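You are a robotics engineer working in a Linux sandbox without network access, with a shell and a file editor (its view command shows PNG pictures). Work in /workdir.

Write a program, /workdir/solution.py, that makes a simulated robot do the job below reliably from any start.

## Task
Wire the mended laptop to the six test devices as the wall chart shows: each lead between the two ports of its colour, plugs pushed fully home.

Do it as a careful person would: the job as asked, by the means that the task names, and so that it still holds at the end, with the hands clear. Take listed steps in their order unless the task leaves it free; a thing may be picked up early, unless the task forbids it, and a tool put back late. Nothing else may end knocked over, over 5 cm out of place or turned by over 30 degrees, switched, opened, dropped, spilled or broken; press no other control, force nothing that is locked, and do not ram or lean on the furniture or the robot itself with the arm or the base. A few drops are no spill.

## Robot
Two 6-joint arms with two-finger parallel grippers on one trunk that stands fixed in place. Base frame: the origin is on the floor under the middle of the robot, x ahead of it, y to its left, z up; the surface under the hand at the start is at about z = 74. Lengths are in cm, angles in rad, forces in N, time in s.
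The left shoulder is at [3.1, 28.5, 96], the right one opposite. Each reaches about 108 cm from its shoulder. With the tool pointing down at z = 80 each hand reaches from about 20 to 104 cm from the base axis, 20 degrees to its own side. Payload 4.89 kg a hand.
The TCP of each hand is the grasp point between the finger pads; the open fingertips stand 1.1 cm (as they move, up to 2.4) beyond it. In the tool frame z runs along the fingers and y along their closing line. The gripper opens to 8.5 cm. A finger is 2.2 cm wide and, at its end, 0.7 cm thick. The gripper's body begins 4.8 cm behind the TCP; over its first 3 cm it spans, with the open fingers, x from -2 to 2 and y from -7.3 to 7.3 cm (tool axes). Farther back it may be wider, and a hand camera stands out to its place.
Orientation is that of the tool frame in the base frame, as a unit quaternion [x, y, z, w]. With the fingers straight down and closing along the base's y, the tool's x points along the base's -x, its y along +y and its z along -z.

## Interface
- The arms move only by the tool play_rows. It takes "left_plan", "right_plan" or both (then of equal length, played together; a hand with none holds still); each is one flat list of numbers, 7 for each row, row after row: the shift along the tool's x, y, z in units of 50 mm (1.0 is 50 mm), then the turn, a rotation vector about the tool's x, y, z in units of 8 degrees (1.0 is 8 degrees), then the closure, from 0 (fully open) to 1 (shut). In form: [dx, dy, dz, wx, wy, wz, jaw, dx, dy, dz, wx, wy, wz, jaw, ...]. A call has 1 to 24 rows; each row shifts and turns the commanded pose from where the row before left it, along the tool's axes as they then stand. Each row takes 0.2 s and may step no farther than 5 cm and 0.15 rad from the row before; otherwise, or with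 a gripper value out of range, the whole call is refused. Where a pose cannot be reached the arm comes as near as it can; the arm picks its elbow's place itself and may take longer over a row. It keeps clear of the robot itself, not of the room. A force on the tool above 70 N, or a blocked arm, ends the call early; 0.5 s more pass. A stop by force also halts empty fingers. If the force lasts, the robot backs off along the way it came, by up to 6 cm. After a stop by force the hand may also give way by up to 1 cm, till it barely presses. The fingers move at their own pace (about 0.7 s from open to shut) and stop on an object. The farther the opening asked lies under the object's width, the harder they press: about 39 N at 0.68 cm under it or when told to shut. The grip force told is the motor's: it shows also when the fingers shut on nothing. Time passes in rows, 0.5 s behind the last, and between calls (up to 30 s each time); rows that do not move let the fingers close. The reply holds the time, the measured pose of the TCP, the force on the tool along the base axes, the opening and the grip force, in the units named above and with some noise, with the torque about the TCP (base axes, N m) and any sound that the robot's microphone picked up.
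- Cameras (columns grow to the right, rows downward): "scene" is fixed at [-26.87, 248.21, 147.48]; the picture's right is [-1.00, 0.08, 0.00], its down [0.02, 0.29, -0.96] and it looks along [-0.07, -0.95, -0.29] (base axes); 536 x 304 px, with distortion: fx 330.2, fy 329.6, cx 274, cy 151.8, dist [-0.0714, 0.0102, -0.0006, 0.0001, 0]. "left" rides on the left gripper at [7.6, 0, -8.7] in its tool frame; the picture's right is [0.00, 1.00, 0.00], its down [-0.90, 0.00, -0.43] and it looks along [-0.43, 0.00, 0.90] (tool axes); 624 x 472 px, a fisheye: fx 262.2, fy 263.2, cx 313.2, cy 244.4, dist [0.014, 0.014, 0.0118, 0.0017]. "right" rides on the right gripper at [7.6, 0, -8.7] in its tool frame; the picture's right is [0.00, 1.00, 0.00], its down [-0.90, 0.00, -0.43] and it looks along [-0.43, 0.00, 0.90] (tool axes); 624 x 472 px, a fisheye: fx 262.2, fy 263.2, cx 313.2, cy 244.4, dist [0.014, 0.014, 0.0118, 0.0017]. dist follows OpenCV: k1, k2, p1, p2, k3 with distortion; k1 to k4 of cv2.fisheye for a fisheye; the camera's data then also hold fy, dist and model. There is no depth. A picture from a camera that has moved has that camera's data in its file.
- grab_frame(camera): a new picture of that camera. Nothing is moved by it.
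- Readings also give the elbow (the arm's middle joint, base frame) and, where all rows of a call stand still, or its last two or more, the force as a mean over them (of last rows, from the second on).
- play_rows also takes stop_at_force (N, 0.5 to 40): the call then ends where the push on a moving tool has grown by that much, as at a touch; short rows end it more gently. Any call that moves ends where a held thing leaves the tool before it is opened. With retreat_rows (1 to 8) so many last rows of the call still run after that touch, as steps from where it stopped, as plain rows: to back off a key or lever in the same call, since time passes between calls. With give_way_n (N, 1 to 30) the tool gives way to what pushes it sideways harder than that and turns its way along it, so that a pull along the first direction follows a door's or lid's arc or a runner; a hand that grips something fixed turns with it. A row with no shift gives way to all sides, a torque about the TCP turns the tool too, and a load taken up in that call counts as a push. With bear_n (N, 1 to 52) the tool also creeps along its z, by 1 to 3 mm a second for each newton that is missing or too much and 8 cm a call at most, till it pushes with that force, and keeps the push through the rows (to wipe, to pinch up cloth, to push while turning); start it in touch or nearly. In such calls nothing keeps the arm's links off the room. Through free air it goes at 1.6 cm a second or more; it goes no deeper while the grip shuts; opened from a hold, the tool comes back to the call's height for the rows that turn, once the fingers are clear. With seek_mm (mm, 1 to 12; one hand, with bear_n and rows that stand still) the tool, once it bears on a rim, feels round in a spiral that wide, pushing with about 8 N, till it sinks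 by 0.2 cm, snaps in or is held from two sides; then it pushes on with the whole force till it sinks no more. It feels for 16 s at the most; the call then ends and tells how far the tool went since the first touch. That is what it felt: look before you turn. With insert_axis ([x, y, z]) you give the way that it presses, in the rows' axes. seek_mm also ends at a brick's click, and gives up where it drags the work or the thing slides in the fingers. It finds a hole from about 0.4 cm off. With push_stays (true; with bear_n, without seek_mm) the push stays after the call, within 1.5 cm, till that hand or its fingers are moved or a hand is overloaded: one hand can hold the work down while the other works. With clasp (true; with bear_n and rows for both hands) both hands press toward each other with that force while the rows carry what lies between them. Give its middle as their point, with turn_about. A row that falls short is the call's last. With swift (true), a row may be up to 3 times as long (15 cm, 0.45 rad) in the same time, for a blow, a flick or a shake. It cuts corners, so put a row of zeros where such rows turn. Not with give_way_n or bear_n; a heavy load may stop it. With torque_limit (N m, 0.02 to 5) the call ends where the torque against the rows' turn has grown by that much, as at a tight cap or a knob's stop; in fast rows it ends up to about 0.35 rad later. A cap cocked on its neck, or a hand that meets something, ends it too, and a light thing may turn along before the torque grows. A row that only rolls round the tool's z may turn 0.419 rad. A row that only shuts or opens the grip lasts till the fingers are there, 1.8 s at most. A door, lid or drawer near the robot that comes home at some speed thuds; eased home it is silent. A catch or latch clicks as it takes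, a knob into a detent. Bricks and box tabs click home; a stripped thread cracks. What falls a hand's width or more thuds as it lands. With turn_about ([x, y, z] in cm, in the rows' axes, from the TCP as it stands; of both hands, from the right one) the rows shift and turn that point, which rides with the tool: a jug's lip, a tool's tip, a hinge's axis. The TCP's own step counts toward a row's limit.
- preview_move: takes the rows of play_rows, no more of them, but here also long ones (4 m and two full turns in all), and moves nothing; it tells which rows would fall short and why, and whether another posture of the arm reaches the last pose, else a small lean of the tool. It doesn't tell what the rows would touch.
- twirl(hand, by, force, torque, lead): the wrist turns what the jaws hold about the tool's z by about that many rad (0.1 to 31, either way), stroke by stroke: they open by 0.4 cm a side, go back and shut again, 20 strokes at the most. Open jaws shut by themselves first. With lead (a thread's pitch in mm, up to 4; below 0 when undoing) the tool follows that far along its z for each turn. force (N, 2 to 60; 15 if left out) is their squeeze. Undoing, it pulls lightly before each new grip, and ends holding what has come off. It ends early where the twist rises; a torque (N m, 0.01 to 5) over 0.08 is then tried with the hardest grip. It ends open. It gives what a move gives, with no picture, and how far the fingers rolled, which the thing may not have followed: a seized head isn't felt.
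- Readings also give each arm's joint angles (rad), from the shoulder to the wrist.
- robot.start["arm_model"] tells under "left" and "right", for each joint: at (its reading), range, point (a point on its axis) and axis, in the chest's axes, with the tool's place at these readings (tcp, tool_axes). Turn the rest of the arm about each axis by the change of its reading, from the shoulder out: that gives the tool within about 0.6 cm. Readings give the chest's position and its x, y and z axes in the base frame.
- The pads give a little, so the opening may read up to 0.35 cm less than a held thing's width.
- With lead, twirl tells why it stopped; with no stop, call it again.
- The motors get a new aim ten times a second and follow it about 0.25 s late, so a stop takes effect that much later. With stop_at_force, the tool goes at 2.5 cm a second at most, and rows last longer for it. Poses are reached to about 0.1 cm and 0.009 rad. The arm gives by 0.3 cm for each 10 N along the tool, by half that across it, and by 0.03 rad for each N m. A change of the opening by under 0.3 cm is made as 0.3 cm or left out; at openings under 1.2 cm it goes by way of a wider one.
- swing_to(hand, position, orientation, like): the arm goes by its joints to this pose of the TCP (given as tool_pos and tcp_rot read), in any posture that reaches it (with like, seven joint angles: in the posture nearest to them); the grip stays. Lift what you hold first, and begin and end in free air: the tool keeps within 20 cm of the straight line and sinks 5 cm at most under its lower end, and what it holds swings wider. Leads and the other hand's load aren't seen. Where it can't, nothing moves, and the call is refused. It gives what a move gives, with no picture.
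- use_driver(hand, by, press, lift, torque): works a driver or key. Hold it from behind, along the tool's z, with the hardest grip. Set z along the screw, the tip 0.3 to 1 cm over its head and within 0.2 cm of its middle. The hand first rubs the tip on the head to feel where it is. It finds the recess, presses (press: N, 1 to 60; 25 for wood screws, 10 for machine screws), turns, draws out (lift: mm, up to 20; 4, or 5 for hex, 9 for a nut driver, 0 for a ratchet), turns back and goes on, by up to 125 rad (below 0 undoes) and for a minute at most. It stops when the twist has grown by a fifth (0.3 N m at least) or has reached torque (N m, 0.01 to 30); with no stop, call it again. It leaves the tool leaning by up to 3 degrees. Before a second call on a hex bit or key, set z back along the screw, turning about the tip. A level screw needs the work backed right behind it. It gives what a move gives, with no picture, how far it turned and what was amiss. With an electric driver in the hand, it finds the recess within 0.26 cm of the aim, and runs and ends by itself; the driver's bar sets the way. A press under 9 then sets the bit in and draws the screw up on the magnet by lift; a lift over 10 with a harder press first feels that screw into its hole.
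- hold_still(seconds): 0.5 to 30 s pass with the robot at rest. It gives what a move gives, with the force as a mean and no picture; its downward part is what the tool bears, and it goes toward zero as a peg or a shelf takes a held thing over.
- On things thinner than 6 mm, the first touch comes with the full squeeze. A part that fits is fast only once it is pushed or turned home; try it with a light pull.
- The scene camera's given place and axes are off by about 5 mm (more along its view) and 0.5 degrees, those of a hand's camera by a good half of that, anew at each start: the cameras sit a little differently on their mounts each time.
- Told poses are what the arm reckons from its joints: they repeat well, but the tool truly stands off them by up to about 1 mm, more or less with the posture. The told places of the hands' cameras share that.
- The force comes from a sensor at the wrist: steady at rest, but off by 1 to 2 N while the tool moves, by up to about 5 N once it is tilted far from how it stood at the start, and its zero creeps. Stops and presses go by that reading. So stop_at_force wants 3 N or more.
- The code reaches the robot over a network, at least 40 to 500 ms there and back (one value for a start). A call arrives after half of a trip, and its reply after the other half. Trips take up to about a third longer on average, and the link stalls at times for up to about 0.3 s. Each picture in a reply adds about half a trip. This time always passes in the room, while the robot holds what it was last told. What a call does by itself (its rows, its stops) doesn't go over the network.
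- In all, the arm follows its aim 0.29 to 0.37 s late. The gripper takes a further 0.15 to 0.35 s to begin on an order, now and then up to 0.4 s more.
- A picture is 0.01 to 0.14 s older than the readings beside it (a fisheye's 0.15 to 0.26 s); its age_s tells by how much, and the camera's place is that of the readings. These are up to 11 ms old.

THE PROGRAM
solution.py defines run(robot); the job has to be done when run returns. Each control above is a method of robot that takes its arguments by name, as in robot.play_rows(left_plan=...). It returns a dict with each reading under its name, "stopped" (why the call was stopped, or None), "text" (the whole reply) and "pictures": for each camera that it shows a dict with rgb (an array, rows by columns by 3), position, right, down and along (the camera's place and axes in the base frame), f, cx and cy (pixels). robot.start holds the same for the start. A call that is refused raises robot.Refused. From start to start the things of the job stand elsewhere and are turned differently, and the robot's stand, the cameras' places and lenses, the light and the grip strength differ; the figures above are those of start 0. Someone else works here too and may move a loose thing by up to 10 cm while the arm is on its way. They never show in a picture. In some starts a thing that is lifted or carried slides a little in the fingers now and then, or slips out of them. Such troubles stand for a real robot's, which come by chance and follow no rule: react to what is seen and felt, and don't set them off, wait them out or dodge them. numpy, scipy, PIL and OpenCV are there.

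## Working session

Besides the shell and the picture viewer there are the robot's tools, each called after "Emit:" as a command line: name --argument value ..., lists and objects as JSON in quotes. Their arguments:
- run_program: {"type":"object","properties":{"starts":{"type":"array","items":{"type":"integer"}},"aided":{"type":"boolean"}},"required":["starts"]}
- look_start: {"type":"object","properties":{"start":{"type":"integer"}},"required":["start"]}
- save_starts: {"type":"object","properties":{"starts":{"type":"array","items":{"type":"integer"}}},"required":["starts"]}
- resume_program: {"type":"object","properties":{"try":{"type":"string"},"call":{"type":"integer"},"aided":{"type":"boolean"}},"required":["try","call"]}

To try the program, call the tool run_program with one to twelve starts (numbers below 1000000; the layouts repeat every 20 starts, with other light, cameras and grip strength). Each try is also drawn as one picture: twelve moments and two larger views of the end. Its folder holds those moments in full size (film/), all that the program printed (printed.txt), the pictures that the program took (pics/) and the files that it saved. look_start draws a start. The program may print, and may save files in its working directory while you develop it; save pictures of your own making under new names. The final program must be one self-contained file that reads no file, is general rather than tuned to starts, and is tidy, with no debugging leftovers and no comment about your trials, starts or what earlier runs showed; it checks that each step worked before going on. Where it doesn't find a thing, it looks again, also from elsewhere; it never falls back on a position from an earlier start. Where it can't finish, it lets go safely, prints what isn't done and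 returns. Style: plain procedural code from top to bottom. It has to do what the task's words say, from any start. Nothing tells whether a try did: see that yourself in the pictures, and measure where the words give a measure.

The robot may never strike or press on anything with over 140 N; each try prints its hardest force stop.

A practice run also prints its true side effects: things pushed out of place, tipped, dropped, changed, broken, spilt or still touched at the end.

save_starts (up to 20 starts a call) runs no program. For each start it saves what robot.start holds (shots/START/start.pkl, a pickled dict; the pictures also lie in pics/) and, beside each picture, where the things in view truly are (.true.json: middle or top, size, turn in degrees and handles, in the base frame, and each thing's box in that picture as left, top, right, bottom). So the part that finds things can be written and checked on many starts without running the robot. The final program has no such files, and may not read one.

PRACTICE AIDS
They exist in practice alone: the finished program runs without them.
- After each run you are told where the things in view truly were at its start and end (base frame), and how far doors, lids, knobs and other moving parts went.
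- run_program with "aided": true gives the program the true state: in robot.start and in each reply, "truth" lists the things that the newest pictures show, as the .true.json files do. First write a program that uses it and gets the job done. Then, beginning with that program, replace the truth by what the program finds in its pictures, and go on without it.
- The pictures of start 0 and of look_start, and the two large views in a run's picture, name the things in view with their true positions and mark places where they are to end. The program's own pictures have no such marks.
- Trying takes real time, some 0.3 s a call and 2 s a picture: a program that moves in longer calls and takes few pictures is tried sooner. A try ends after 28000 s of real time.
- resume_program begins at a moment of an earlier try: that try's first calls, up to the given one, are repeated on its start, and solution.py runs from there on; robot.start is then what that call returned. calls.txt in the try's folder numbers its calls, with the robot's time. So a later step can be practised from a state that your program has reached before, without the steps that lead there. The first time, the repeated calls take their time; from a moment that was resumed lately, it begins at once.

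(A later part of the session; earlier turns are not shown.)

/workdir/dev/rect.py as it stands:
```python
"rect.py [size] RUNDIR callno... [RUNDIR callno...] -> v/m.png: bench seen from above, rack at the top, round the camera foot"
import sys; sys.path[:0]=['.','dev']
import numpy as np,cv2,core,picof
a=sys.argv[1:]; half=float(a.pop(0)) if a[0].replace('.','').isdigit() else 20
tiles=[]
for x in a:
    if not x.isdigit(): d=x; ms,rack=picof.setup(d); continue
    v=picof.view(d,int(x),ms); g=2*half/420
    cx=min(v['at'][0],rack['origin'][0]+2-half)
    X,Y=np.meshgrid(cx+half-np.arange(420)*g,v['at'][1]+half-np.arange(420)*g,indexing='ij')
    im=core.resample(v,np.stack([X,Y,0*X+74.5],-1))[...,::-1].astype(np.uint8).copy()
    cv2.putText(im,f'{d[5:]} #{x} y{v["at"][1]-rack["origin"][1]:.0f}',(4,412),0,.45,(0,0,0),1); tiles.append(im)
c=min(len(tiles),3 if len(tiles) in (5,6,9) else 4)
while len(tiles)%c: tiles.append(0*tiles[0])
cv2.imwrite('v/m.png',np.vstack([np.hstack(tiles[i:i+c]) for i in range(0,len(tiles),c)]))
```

View /workdir/v/m.png

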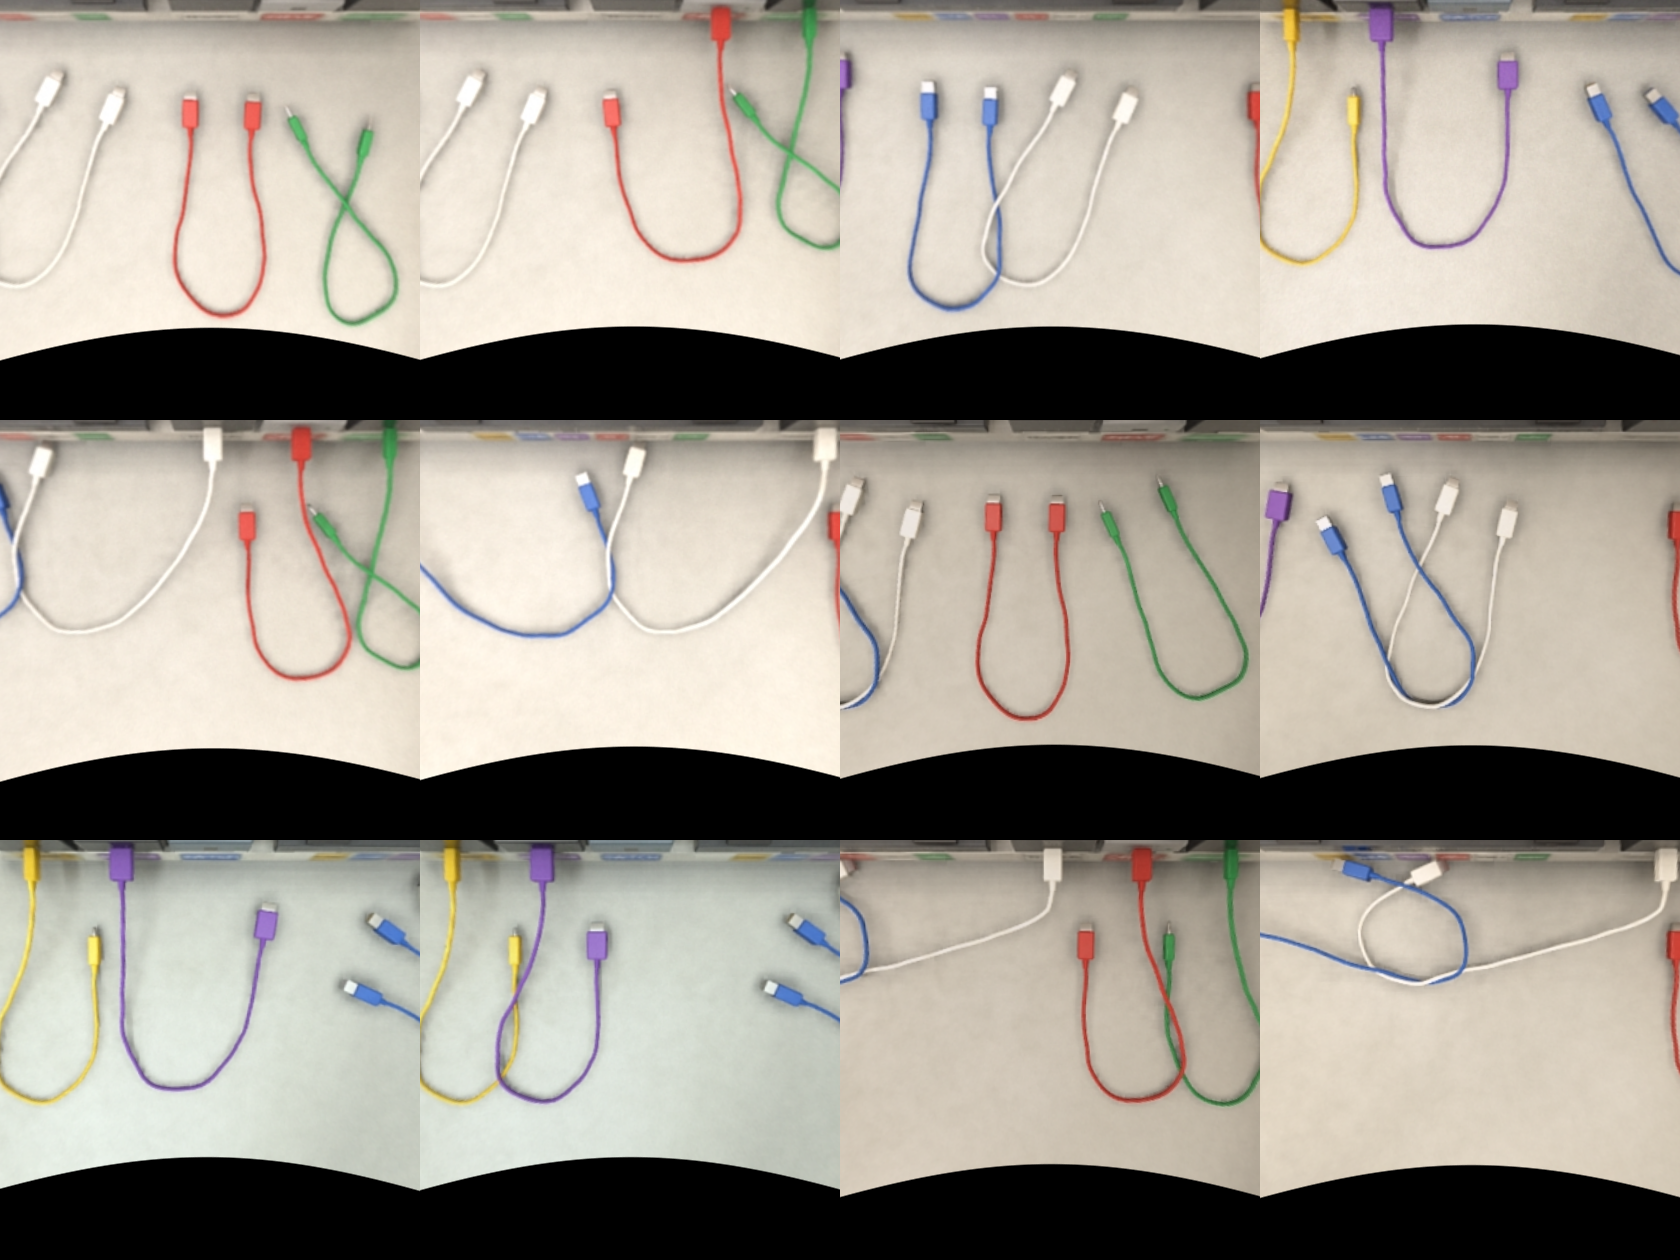

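```bash
cd /workdir && python dev/rect.py 16 runs/017_start1 56 74 149 163 261 274 285 314 runs/017_start19 76 96 111 167 || echo FAIL
```

```text
(no output)
```

View /workdir/v/m.png

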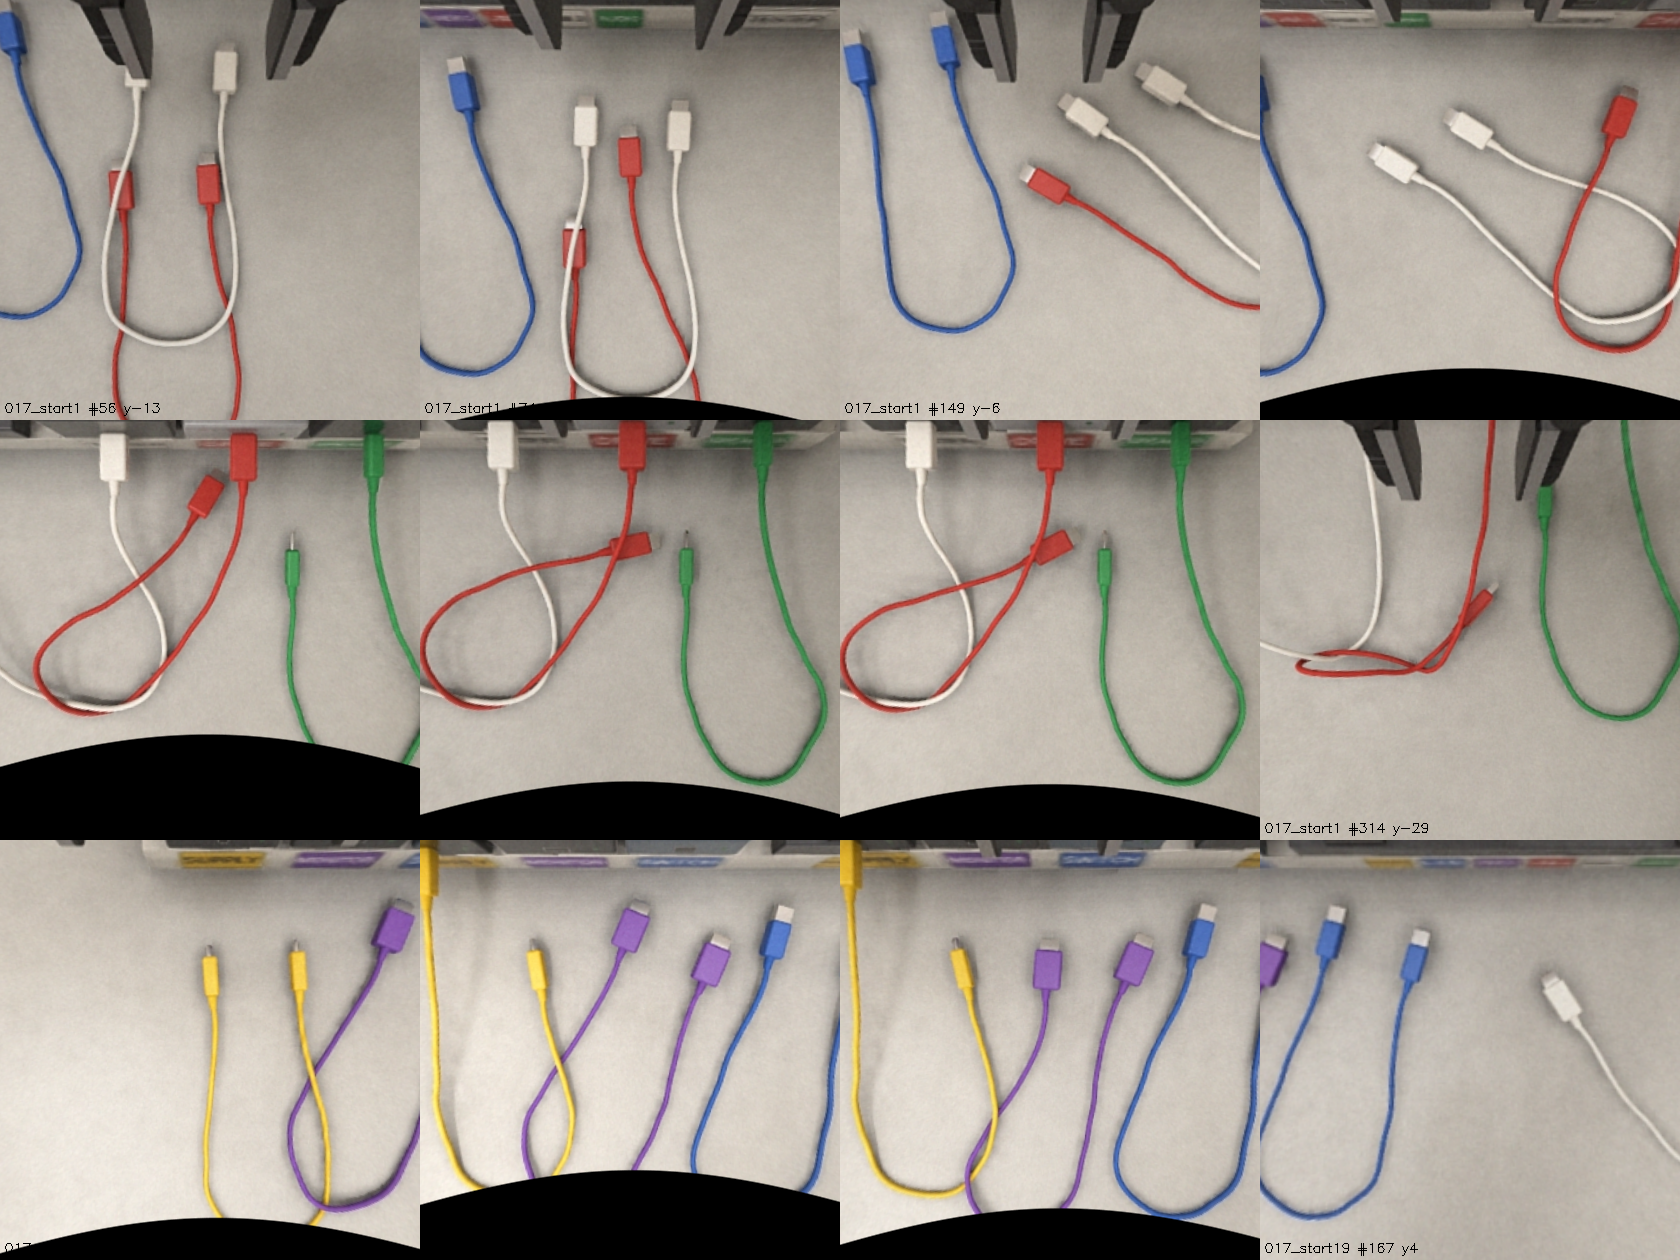

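```bash
cd /workdir && python - <<'E'
import re
for s,lo,hi in ((19,120,375),(5,100,380),(2,140,320),(15,300,350),(17,240,320)):
    out=[];n=None
    for l in open(f'/workdir/runs/017_start{s}/log.txt'):
        m=re.match(r'\s+#(\d+) pic',l)
        if m: n=int(m[1])
        if l.startswith('< look_closely') and lo<n<hi: out.append(f'{n}{l[20:23]}')
    print(s,*out)
E
python dev/rect.py 16 runs/017_start19 181 373 runs/017_start5 165 303 316 338 runs/017_start2 274 290 303 runs/017_start15 325 runs/017_start17 272 309 || echo FAIL
```

```text
19 131red 147whi 181pur 209blu 233whi 267blu 287red 306gre 340pur 373
5 109pur 129red 145whi 165pur 181blu 201whi 221blu 241red 260gre 280pur 303yel 316yel 327yel 338yel 348yel 359yel
2 148whi 168pur 182blu 211whi 231blu 255red 274gre 290gre 303gre 316gre
15 306red 325gre 338gre
17 252gre 272pur 287pur 309pur
```

View /workdir/v/m.png

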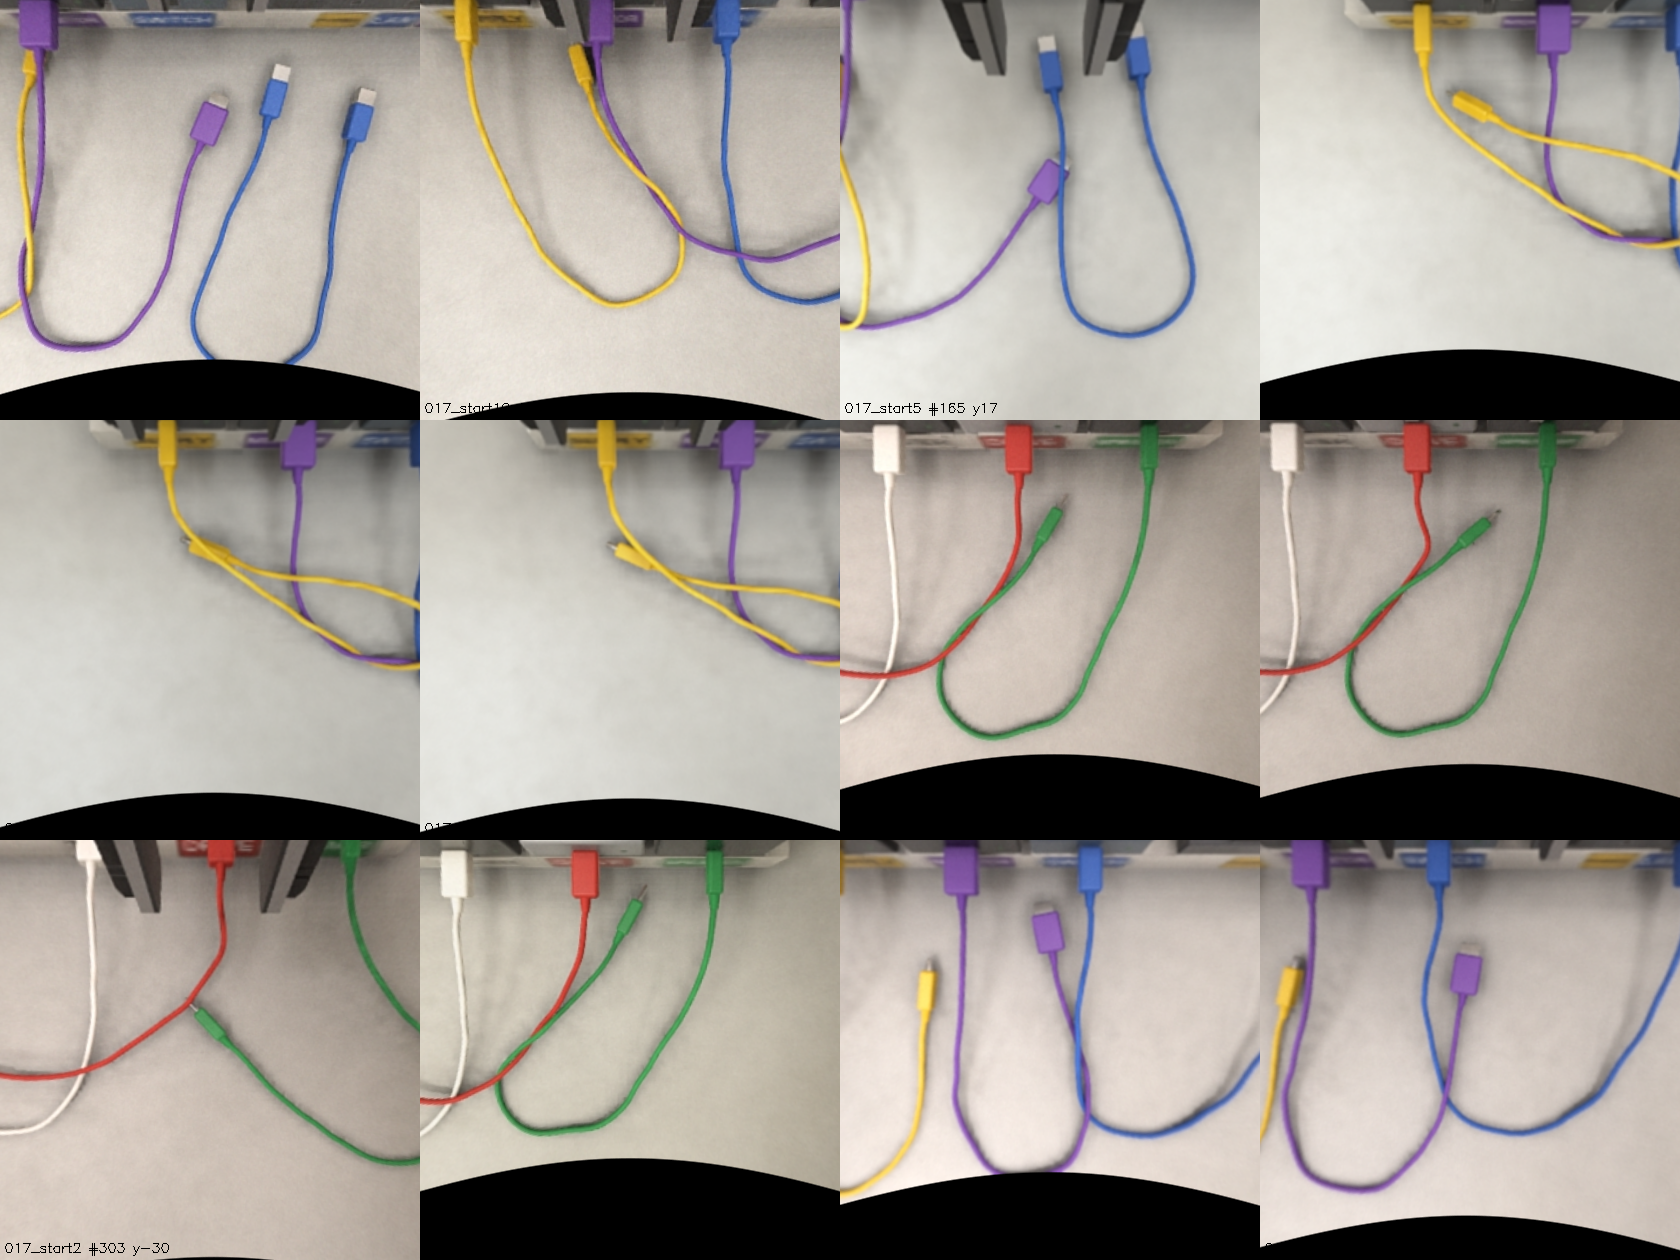

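```bash
cd /workdir && sed -n '/#274 pic/,/#288 pic/p' runs/017_start2/log.txt | cut -c1-210; echo; sed -n '/#261 pic/,/#270 pic/p' runs/017_start1/log.txt | cut -c1-210; sed -n '/#287 pic/,/#309 pic/p' runs/017_start17/log.txt | cut -c1-190
```

```text
  #274 pic right
< look_closely plug(green,[ 72.29 -46.11],-30,trust=0.86,rack=[ -5.96 -32.11])
< find_entry None
> pull_free [right, plug(green,[ 72.29 -46.11],-30,trust=0.86,rack=[ -5.96 -32.11]), 0]
< plan_pulls [[[ 66.15 -41.49], -48.00, [-8.66 -5.  ], 77.73], [[ 59.57 -37.84], 6.00, [ -4.66 -17.39], 68.99], [[ 58.62 -38.15], 24.00, [ -4.66 -17.39], 51.00]]
  #275 t=637.3 r n=10  p=[ 66.18 -41.42  82.45] F=[-1.  -0.4  0.8] T=[ 0.06 -0.16  0.01] gap=0.0 
  #276 t=640.3 r n=11 {'stop_at_force': 5} p=[ 66.12 -41.44  77.92] F=[0.  0.4 1.1] T=[-0.05  0.    0.01] gap=0.0 
  #277 t=641.8 r n=1  p=[ 66.12 -41.44  77.92] F=[-0.2  0.3  0.8] T=[-0.04 -0.03  0.01] gap=1.28 
  #278 t=643.4 r n=4 {'stop_at_force': 5} p=[ 66.16 -41.53  77.08] F=[ 0.1 -0.2  0.7] T=[0.02 0.   0.  ] gap=1.28 
  #279 t=646.0 r n=11 {'stop_at_force': 3.5} p=[ 66.18 -41.51  76.43] F=[ 0.4 -0.5  1.1] T=[0.06 0.06 0.01] gap=1.28 stopped in row 9 (right hand): FORCE
< come_down 0.07
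  #280 t=647.6 r n=2  p=[ 66.18 -41.51  76.43] F=[ 0.7 -0.5  0.8] T=[0.05 0.05 0.02] gap=0.29 
  #281 t=649.6 r n=11 {'stop_at_force': 5} p=[ 65.25 -42.35  77.18] F=[ 2.8 -0.3  0.8] T=[-0.03 -0.11  0.01] gap=0.29 stopped in row 4 (right hand): FORCE
  #282 t=651.5 r n=5 {'stop_at_force': 5} p=[ 66.66 -42.46  77.13] F=[-0.6  0.3 -0.3] T=[-0.02 -0.01 -0.01] gap=0.29 
> let_go [right, 1.70]
  #283 t=653.3 r n=2  p=[ 66.66 -42.46  77.14] F=[0.  0.2 0.1] T=[-0.04 -0.01  0.01] gap=3.67 
  #284 t=658.7 r n=12 {'stop_at_force': 4} p=[ 66.61 -42.49  88.51] F=[ 0.5 -0.1 -0.7] T=[-0.01  0.06 -0.02] gap=3.67 
< let_go None
< pull_free True
  #285 t=661.4 r n=9  p=[ 75.6  -18.    98.35] F=[-0.5 -0.8 -0.1] T=[ 0.12 -0.08 -0.03] gap=3.67 
  #286 pic right
  #287 t=664.8 r n=10  p=[ 75.64 -52.07  98.33] F=[-0.2 -1.4  0. ] T=[ 0.19 -0.02 -0.02] gap=3.67 
  #288 pic right

  #261 pic right
< look_closely plug(red,[ 69.49 -31.84],-28,trust=0.79,rack=[ -3.76 -27.59])
< find_entry None
> pull_free [right, plug(red,[ 69.49 -31.84],-28,trust=0.79,rack=[ -3.76 -27.59]), 0]
< plan_pulls [[[ 62.09 -25.49], -57.90, [-6.  0.], 56.42], [[ 61.47 -24.7 ], -51.90, [ 0. 12.], -38.06], [[ 60.94 -23.85], -57.90, [-10.39   6.  ], 27.87]]
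  #262 t=648.2 r n=11  p=[ 62.03 -25.46  82.38] F=[1.  0.3 0.9] T=[0.   0.17 0.  ] gap=0.0 
  #263 t=651.1 r n=10 {'stop_at_force': 5} p=[ 62.08 -25.58  77.87] F=[ 1.2 -0.2  1.1] T=[ 0.04  0.17 -0.04] gap=0.0 
  #264 t=652.6 r n=1  p=[ 62.07 -25.58  77.87] F=[1.  0.2 0.9] T=[-0.03  0.2  -0.05] gap=1.28 
  #265 t=654.2 r n=3 {'stop_at_force': 5} p=[ 62.16 -25.47  77.09] F=[ 1.4 -0.3  2.1] T=[0.02 0.18 0.01] gap=1.28 
  #266 t=656.1 r n=11 {'stop_at_force': 3.5} p=[ 62.14 -25.47  76.91] F=[1.1 0.4 2.9] T=[-0.06  0.16 -0.01] gap=1.28 stopped in row 6 (right hand): FORCE
< come_down 0.55
> let_go [right, 1.70]
  #267 t=657.8 r n=2  p=[ 62.13 -25.48  76.92] F=[0.6 0.3 1.6] T=[-0.04  0.18 -0.01] gap=4.67 
  #268 t=663.3 r n=12 {'stop_at_force': 4} p=[ 62.03 -25.48  88.35] F=[0.9 0.3 0.2] T=[-0.03  0.16 -0.01] gap=4.67 
< let_go None
< pull_free True
  #269 t=666.2 r n=10  p=[70.62 -8.17 98.39] F=[0.8 0.1 0.8] T=[-0.02  0.1   0.01] gap=4.67 
  #270 pic right
  #287 pic left
< look_closely plug(purple,[70.8  22.31],-2,trust=0.83,rack=[-7.45 21.56])
< find_entry [70.53 21.82]
> take_plug [left, plug(purple,[70.8  22.31],-2,trust=0.83,rack=[-7.45 21.56]), [70.53 21.82], port(purple,2.0,[78.13  2.93 78.33]), None]
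> grip_plug [left, plug(purple,[70.8  22.31],-2,trust=0.83,rack=[-7.45 21.56]), [70.53 21.82]]
  #288 t=668.2 l n=6  p=[70.   21.87 82.54] F=[-0.1  0.3  0.6] T=[ 0.    0.03 -0.01] gap=0.0 
  #289 t=671.2 l n=11 {'stop_at_force': 5} p=[70.1  22.3  78.03] F=[-0.4  0.1 -0.1] T=[ 0.   -0.03 -0.01] gap=0.0 
  #290 t=672.9 l n=1  p=[70.11 22.3  78.04] F=[-0.3 -0.4  0. ] T=[ 0.02 -0.01 -0.01] gap=2.99 
  #291 t=674.3 l n=3 {'stop_at_force': 5} p=[70.03 22.28 77.15] F=[-0.3  0.5  0.4] T=[-0.09 -0.01 -0.01] gap=2.99 
  #292 t=676.9 l n=10 {'stop_at_force': 3.5} p=[70.04 22.34 76.51] F=[0.4 0.3 0.5] T=[-0.06  0.09 -0.03] gap=2.99 stopped in row 9 (left hand): FORCE
< come_down -0.03
  #293 t=678.6 l n=2  p=[70.02 22.36 76.6 ] F=[0.4 0.2 1.9] T=[-0.07  0.05 -0.03] gap=2.12 
< grip_plug held(purple,tip=[-2.68  0.    2.69],up=0.00,pitch=0.0)
  #294 t=692.0 l n=18 {'stop_at_force': 8} p=[73.09  3.03 80.38] F=[-0.3  0.8  0.2] T=[-0.06 -0.03 -0.02] gap=2.12 
< carry True
> seat_plug [left, port(purple,2.0,[78.13  2.93 78.33]), held(purple,tip=[-2.68  0.    2.69],up=0.00,pitch=0.0)]
  #295 t=693.2 l n=2  p=[73.72  2.99 80.32] F=[-0.5  1.3 -0.9] T=[-0.12  0.02 -0.02] gap=2.12 
  #296 t=694.5 l n=2  p=[73.85  2.96 80.35] F=[-9.4  3.   0. ] T=[-0.01  0.21  0.01] gap=2.12 
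  #297 t=695.7 l n=2  p=[74.28  2.99 80.41] F=[-17.3   4.    0.2] T=[0.05 0.22 0.13] gap=2.07 
  #298 pic left
< see_held None
< seat_plug False
< bare_spot [68.25 21.31]
> put_down [left, plug(purple,[70.8  22.31],-2,trust=0.83,rack=[-7.45 21.56]), [68.25 21.31]]
  #299 t=697.4 l n=5 {'stop_at_force': 5} p=[74.15  3.04 80.39] F=[-3.8  1.7 -1.4] T=[-0.04  0.14  0.01] gap=2.07 stopped in row 3 (left hand): FORCE
  #300 t=698.6 l n=5 {'stop_at_force': 5} p=[73.99  3.07 80.41] F=[-3.3  0.9 -1.2] T=[-0.04  0.13 -0.01] gap=2.07 stopped in row 2 (left hand): FORCE
  #301 t=700.4 l n=5 {'stop_at_force': 5} p=[72.66  3.42 80.51] F=[0.5 0.4 0. ] T=[ 0.01  0.07 -0.01] gap=2.07 
  #302 t=710.4 l n=13 {'stop_at_force': 6} p=[67.68 21.34 81.77] F=[ 0.1  0.1 -0.2] T=[ 0.01 -0.01  0.01] gap=2.07 
  #303 t=713.8 l n=13 {'stop_at_force': 4} p=[67.69 21.33 76.81] F=[0.1 0.4 0.2] T=[-0.02  0.    0.01] gap=2.07 
< put_down None
> let_go [left, 1.70]
  #304 t=715.6 l n=2  p=[67.69 21.33 76.81] F=[0.  0.4 0.5] T=[-0.04  0.    0.  ] gap=5.47 
  #305 t=721.1 l n=12 {'stop_at_force': 4} p=[67.01 21.33 88.45] F=[-0.1  0.9 -0.1] T=[-0.09 -0.03 -0.04] gap=5.47 
< let_go None
< take_plug True
  #306 t=723.4 l n=7  p=[75.65 38.75 98.3 ] F=[-0.1 -0.3  0.8] T=[ 0.06 -0.02  0.  ] gap=5.47 
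  #307 pic left
< find_ends {yellow: [plug(yellow,[69.07 34.63],-15,trust=0.88,rack=[-9.18 33.88])], purple: [plug(purple,[70.07 21.16],-11,trust=0.69,rack=[-8.18 20.41])]}
< in_the_way []
  #308 t=726.2 l n=7  p=[74.48 21.12 88.33] F=[0.  0.  0.5] T=[ 0.01 -0.01 -0.03] gap=5.47 
  #309 pic left
```

```bash
cd /workdir && sed -n '/#219 pic/,/#242 pic/p' runs/017_start18/log.txt | cut -c1-150 | head -5; python - <<'E'
import re,collections
T=collections.Counter(); N=collections.Counter()
t0=0
seq=[]
for l in open('/workdir/runs/017_start18/log.txt'):
    m=re.match(r'\s+#(\d+) t=([\d.]+) (\w) n=(\d+) (\{.*\})?',l)
    if m:
        seq.append(f"{float(m[2])-t0:.1f}/{m[4]}{'F' if m[5] else ''}"); t0=float(m[2])
    elif l.startswith(('<','>')) and seq:
        if 20<t0<130 or 700<t0<760: print(f'{t0:.0f}',l.split()[0],l.split()[1],*seq)
        seq=[]
E
```

```text
22 < fit_ports 1.3/2 2.0/6 3.7/15
26 < fit_ports 1.3/2 2.7/10
29 > wire_port 1.3/2 2.1/7
32 < find_ends 2.6/9
34 < look_closely 2.2/6
44 < come_down 2.8/9 2.9/11F 1.4/1 1.3/3F 2.2/11F
46 < grip_plug 1.7/2
54 < carry 8.2/13F
58 < see_held 1.1/2 1.1/2 1.1/2
65 < push_home 5.2/24F 2.0/8F
70 < let_go 1.5/2 4.1/9F
73 < find_ends 2.1/7
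75 < look_closely 2.1/5
85 < come_down 2.3/6 2.9/11F 1.5/1 1.3/3F 2.5/11F
87 < grip_plug 1.6/2
96 < put_down 5.5/8F 3.4/13F
103 < let_go 1.7/2 5.4/12F
105 < find_ends 1.9/6
107 < look_closely 2.3/6
117 < come_down 2.3/6 2.9/11F 1.5/1 1.3/3F 2.4/10F
119 < grip_plug 1.5/2
701 < grip_plug 1.5/2
716 < carry 15.1/21F
719 < see_held 1.1/2 1.1/2 1.1/2
726 < push_home 5.2/24F 2.1/8F
732 < let_go 1.9/2 4.0/9F
736 > inspect_side 3.3/12
738 < standoffs 2.3/8
747 > let_go 1.7/4 1.9/6F 1.6/2 2.6/12F 0.9/1
752 < let_go 1.3/2 4.0/9F
760 > let_go 1.7/5 1.9/6F 1.5/2 2.9/12F
```

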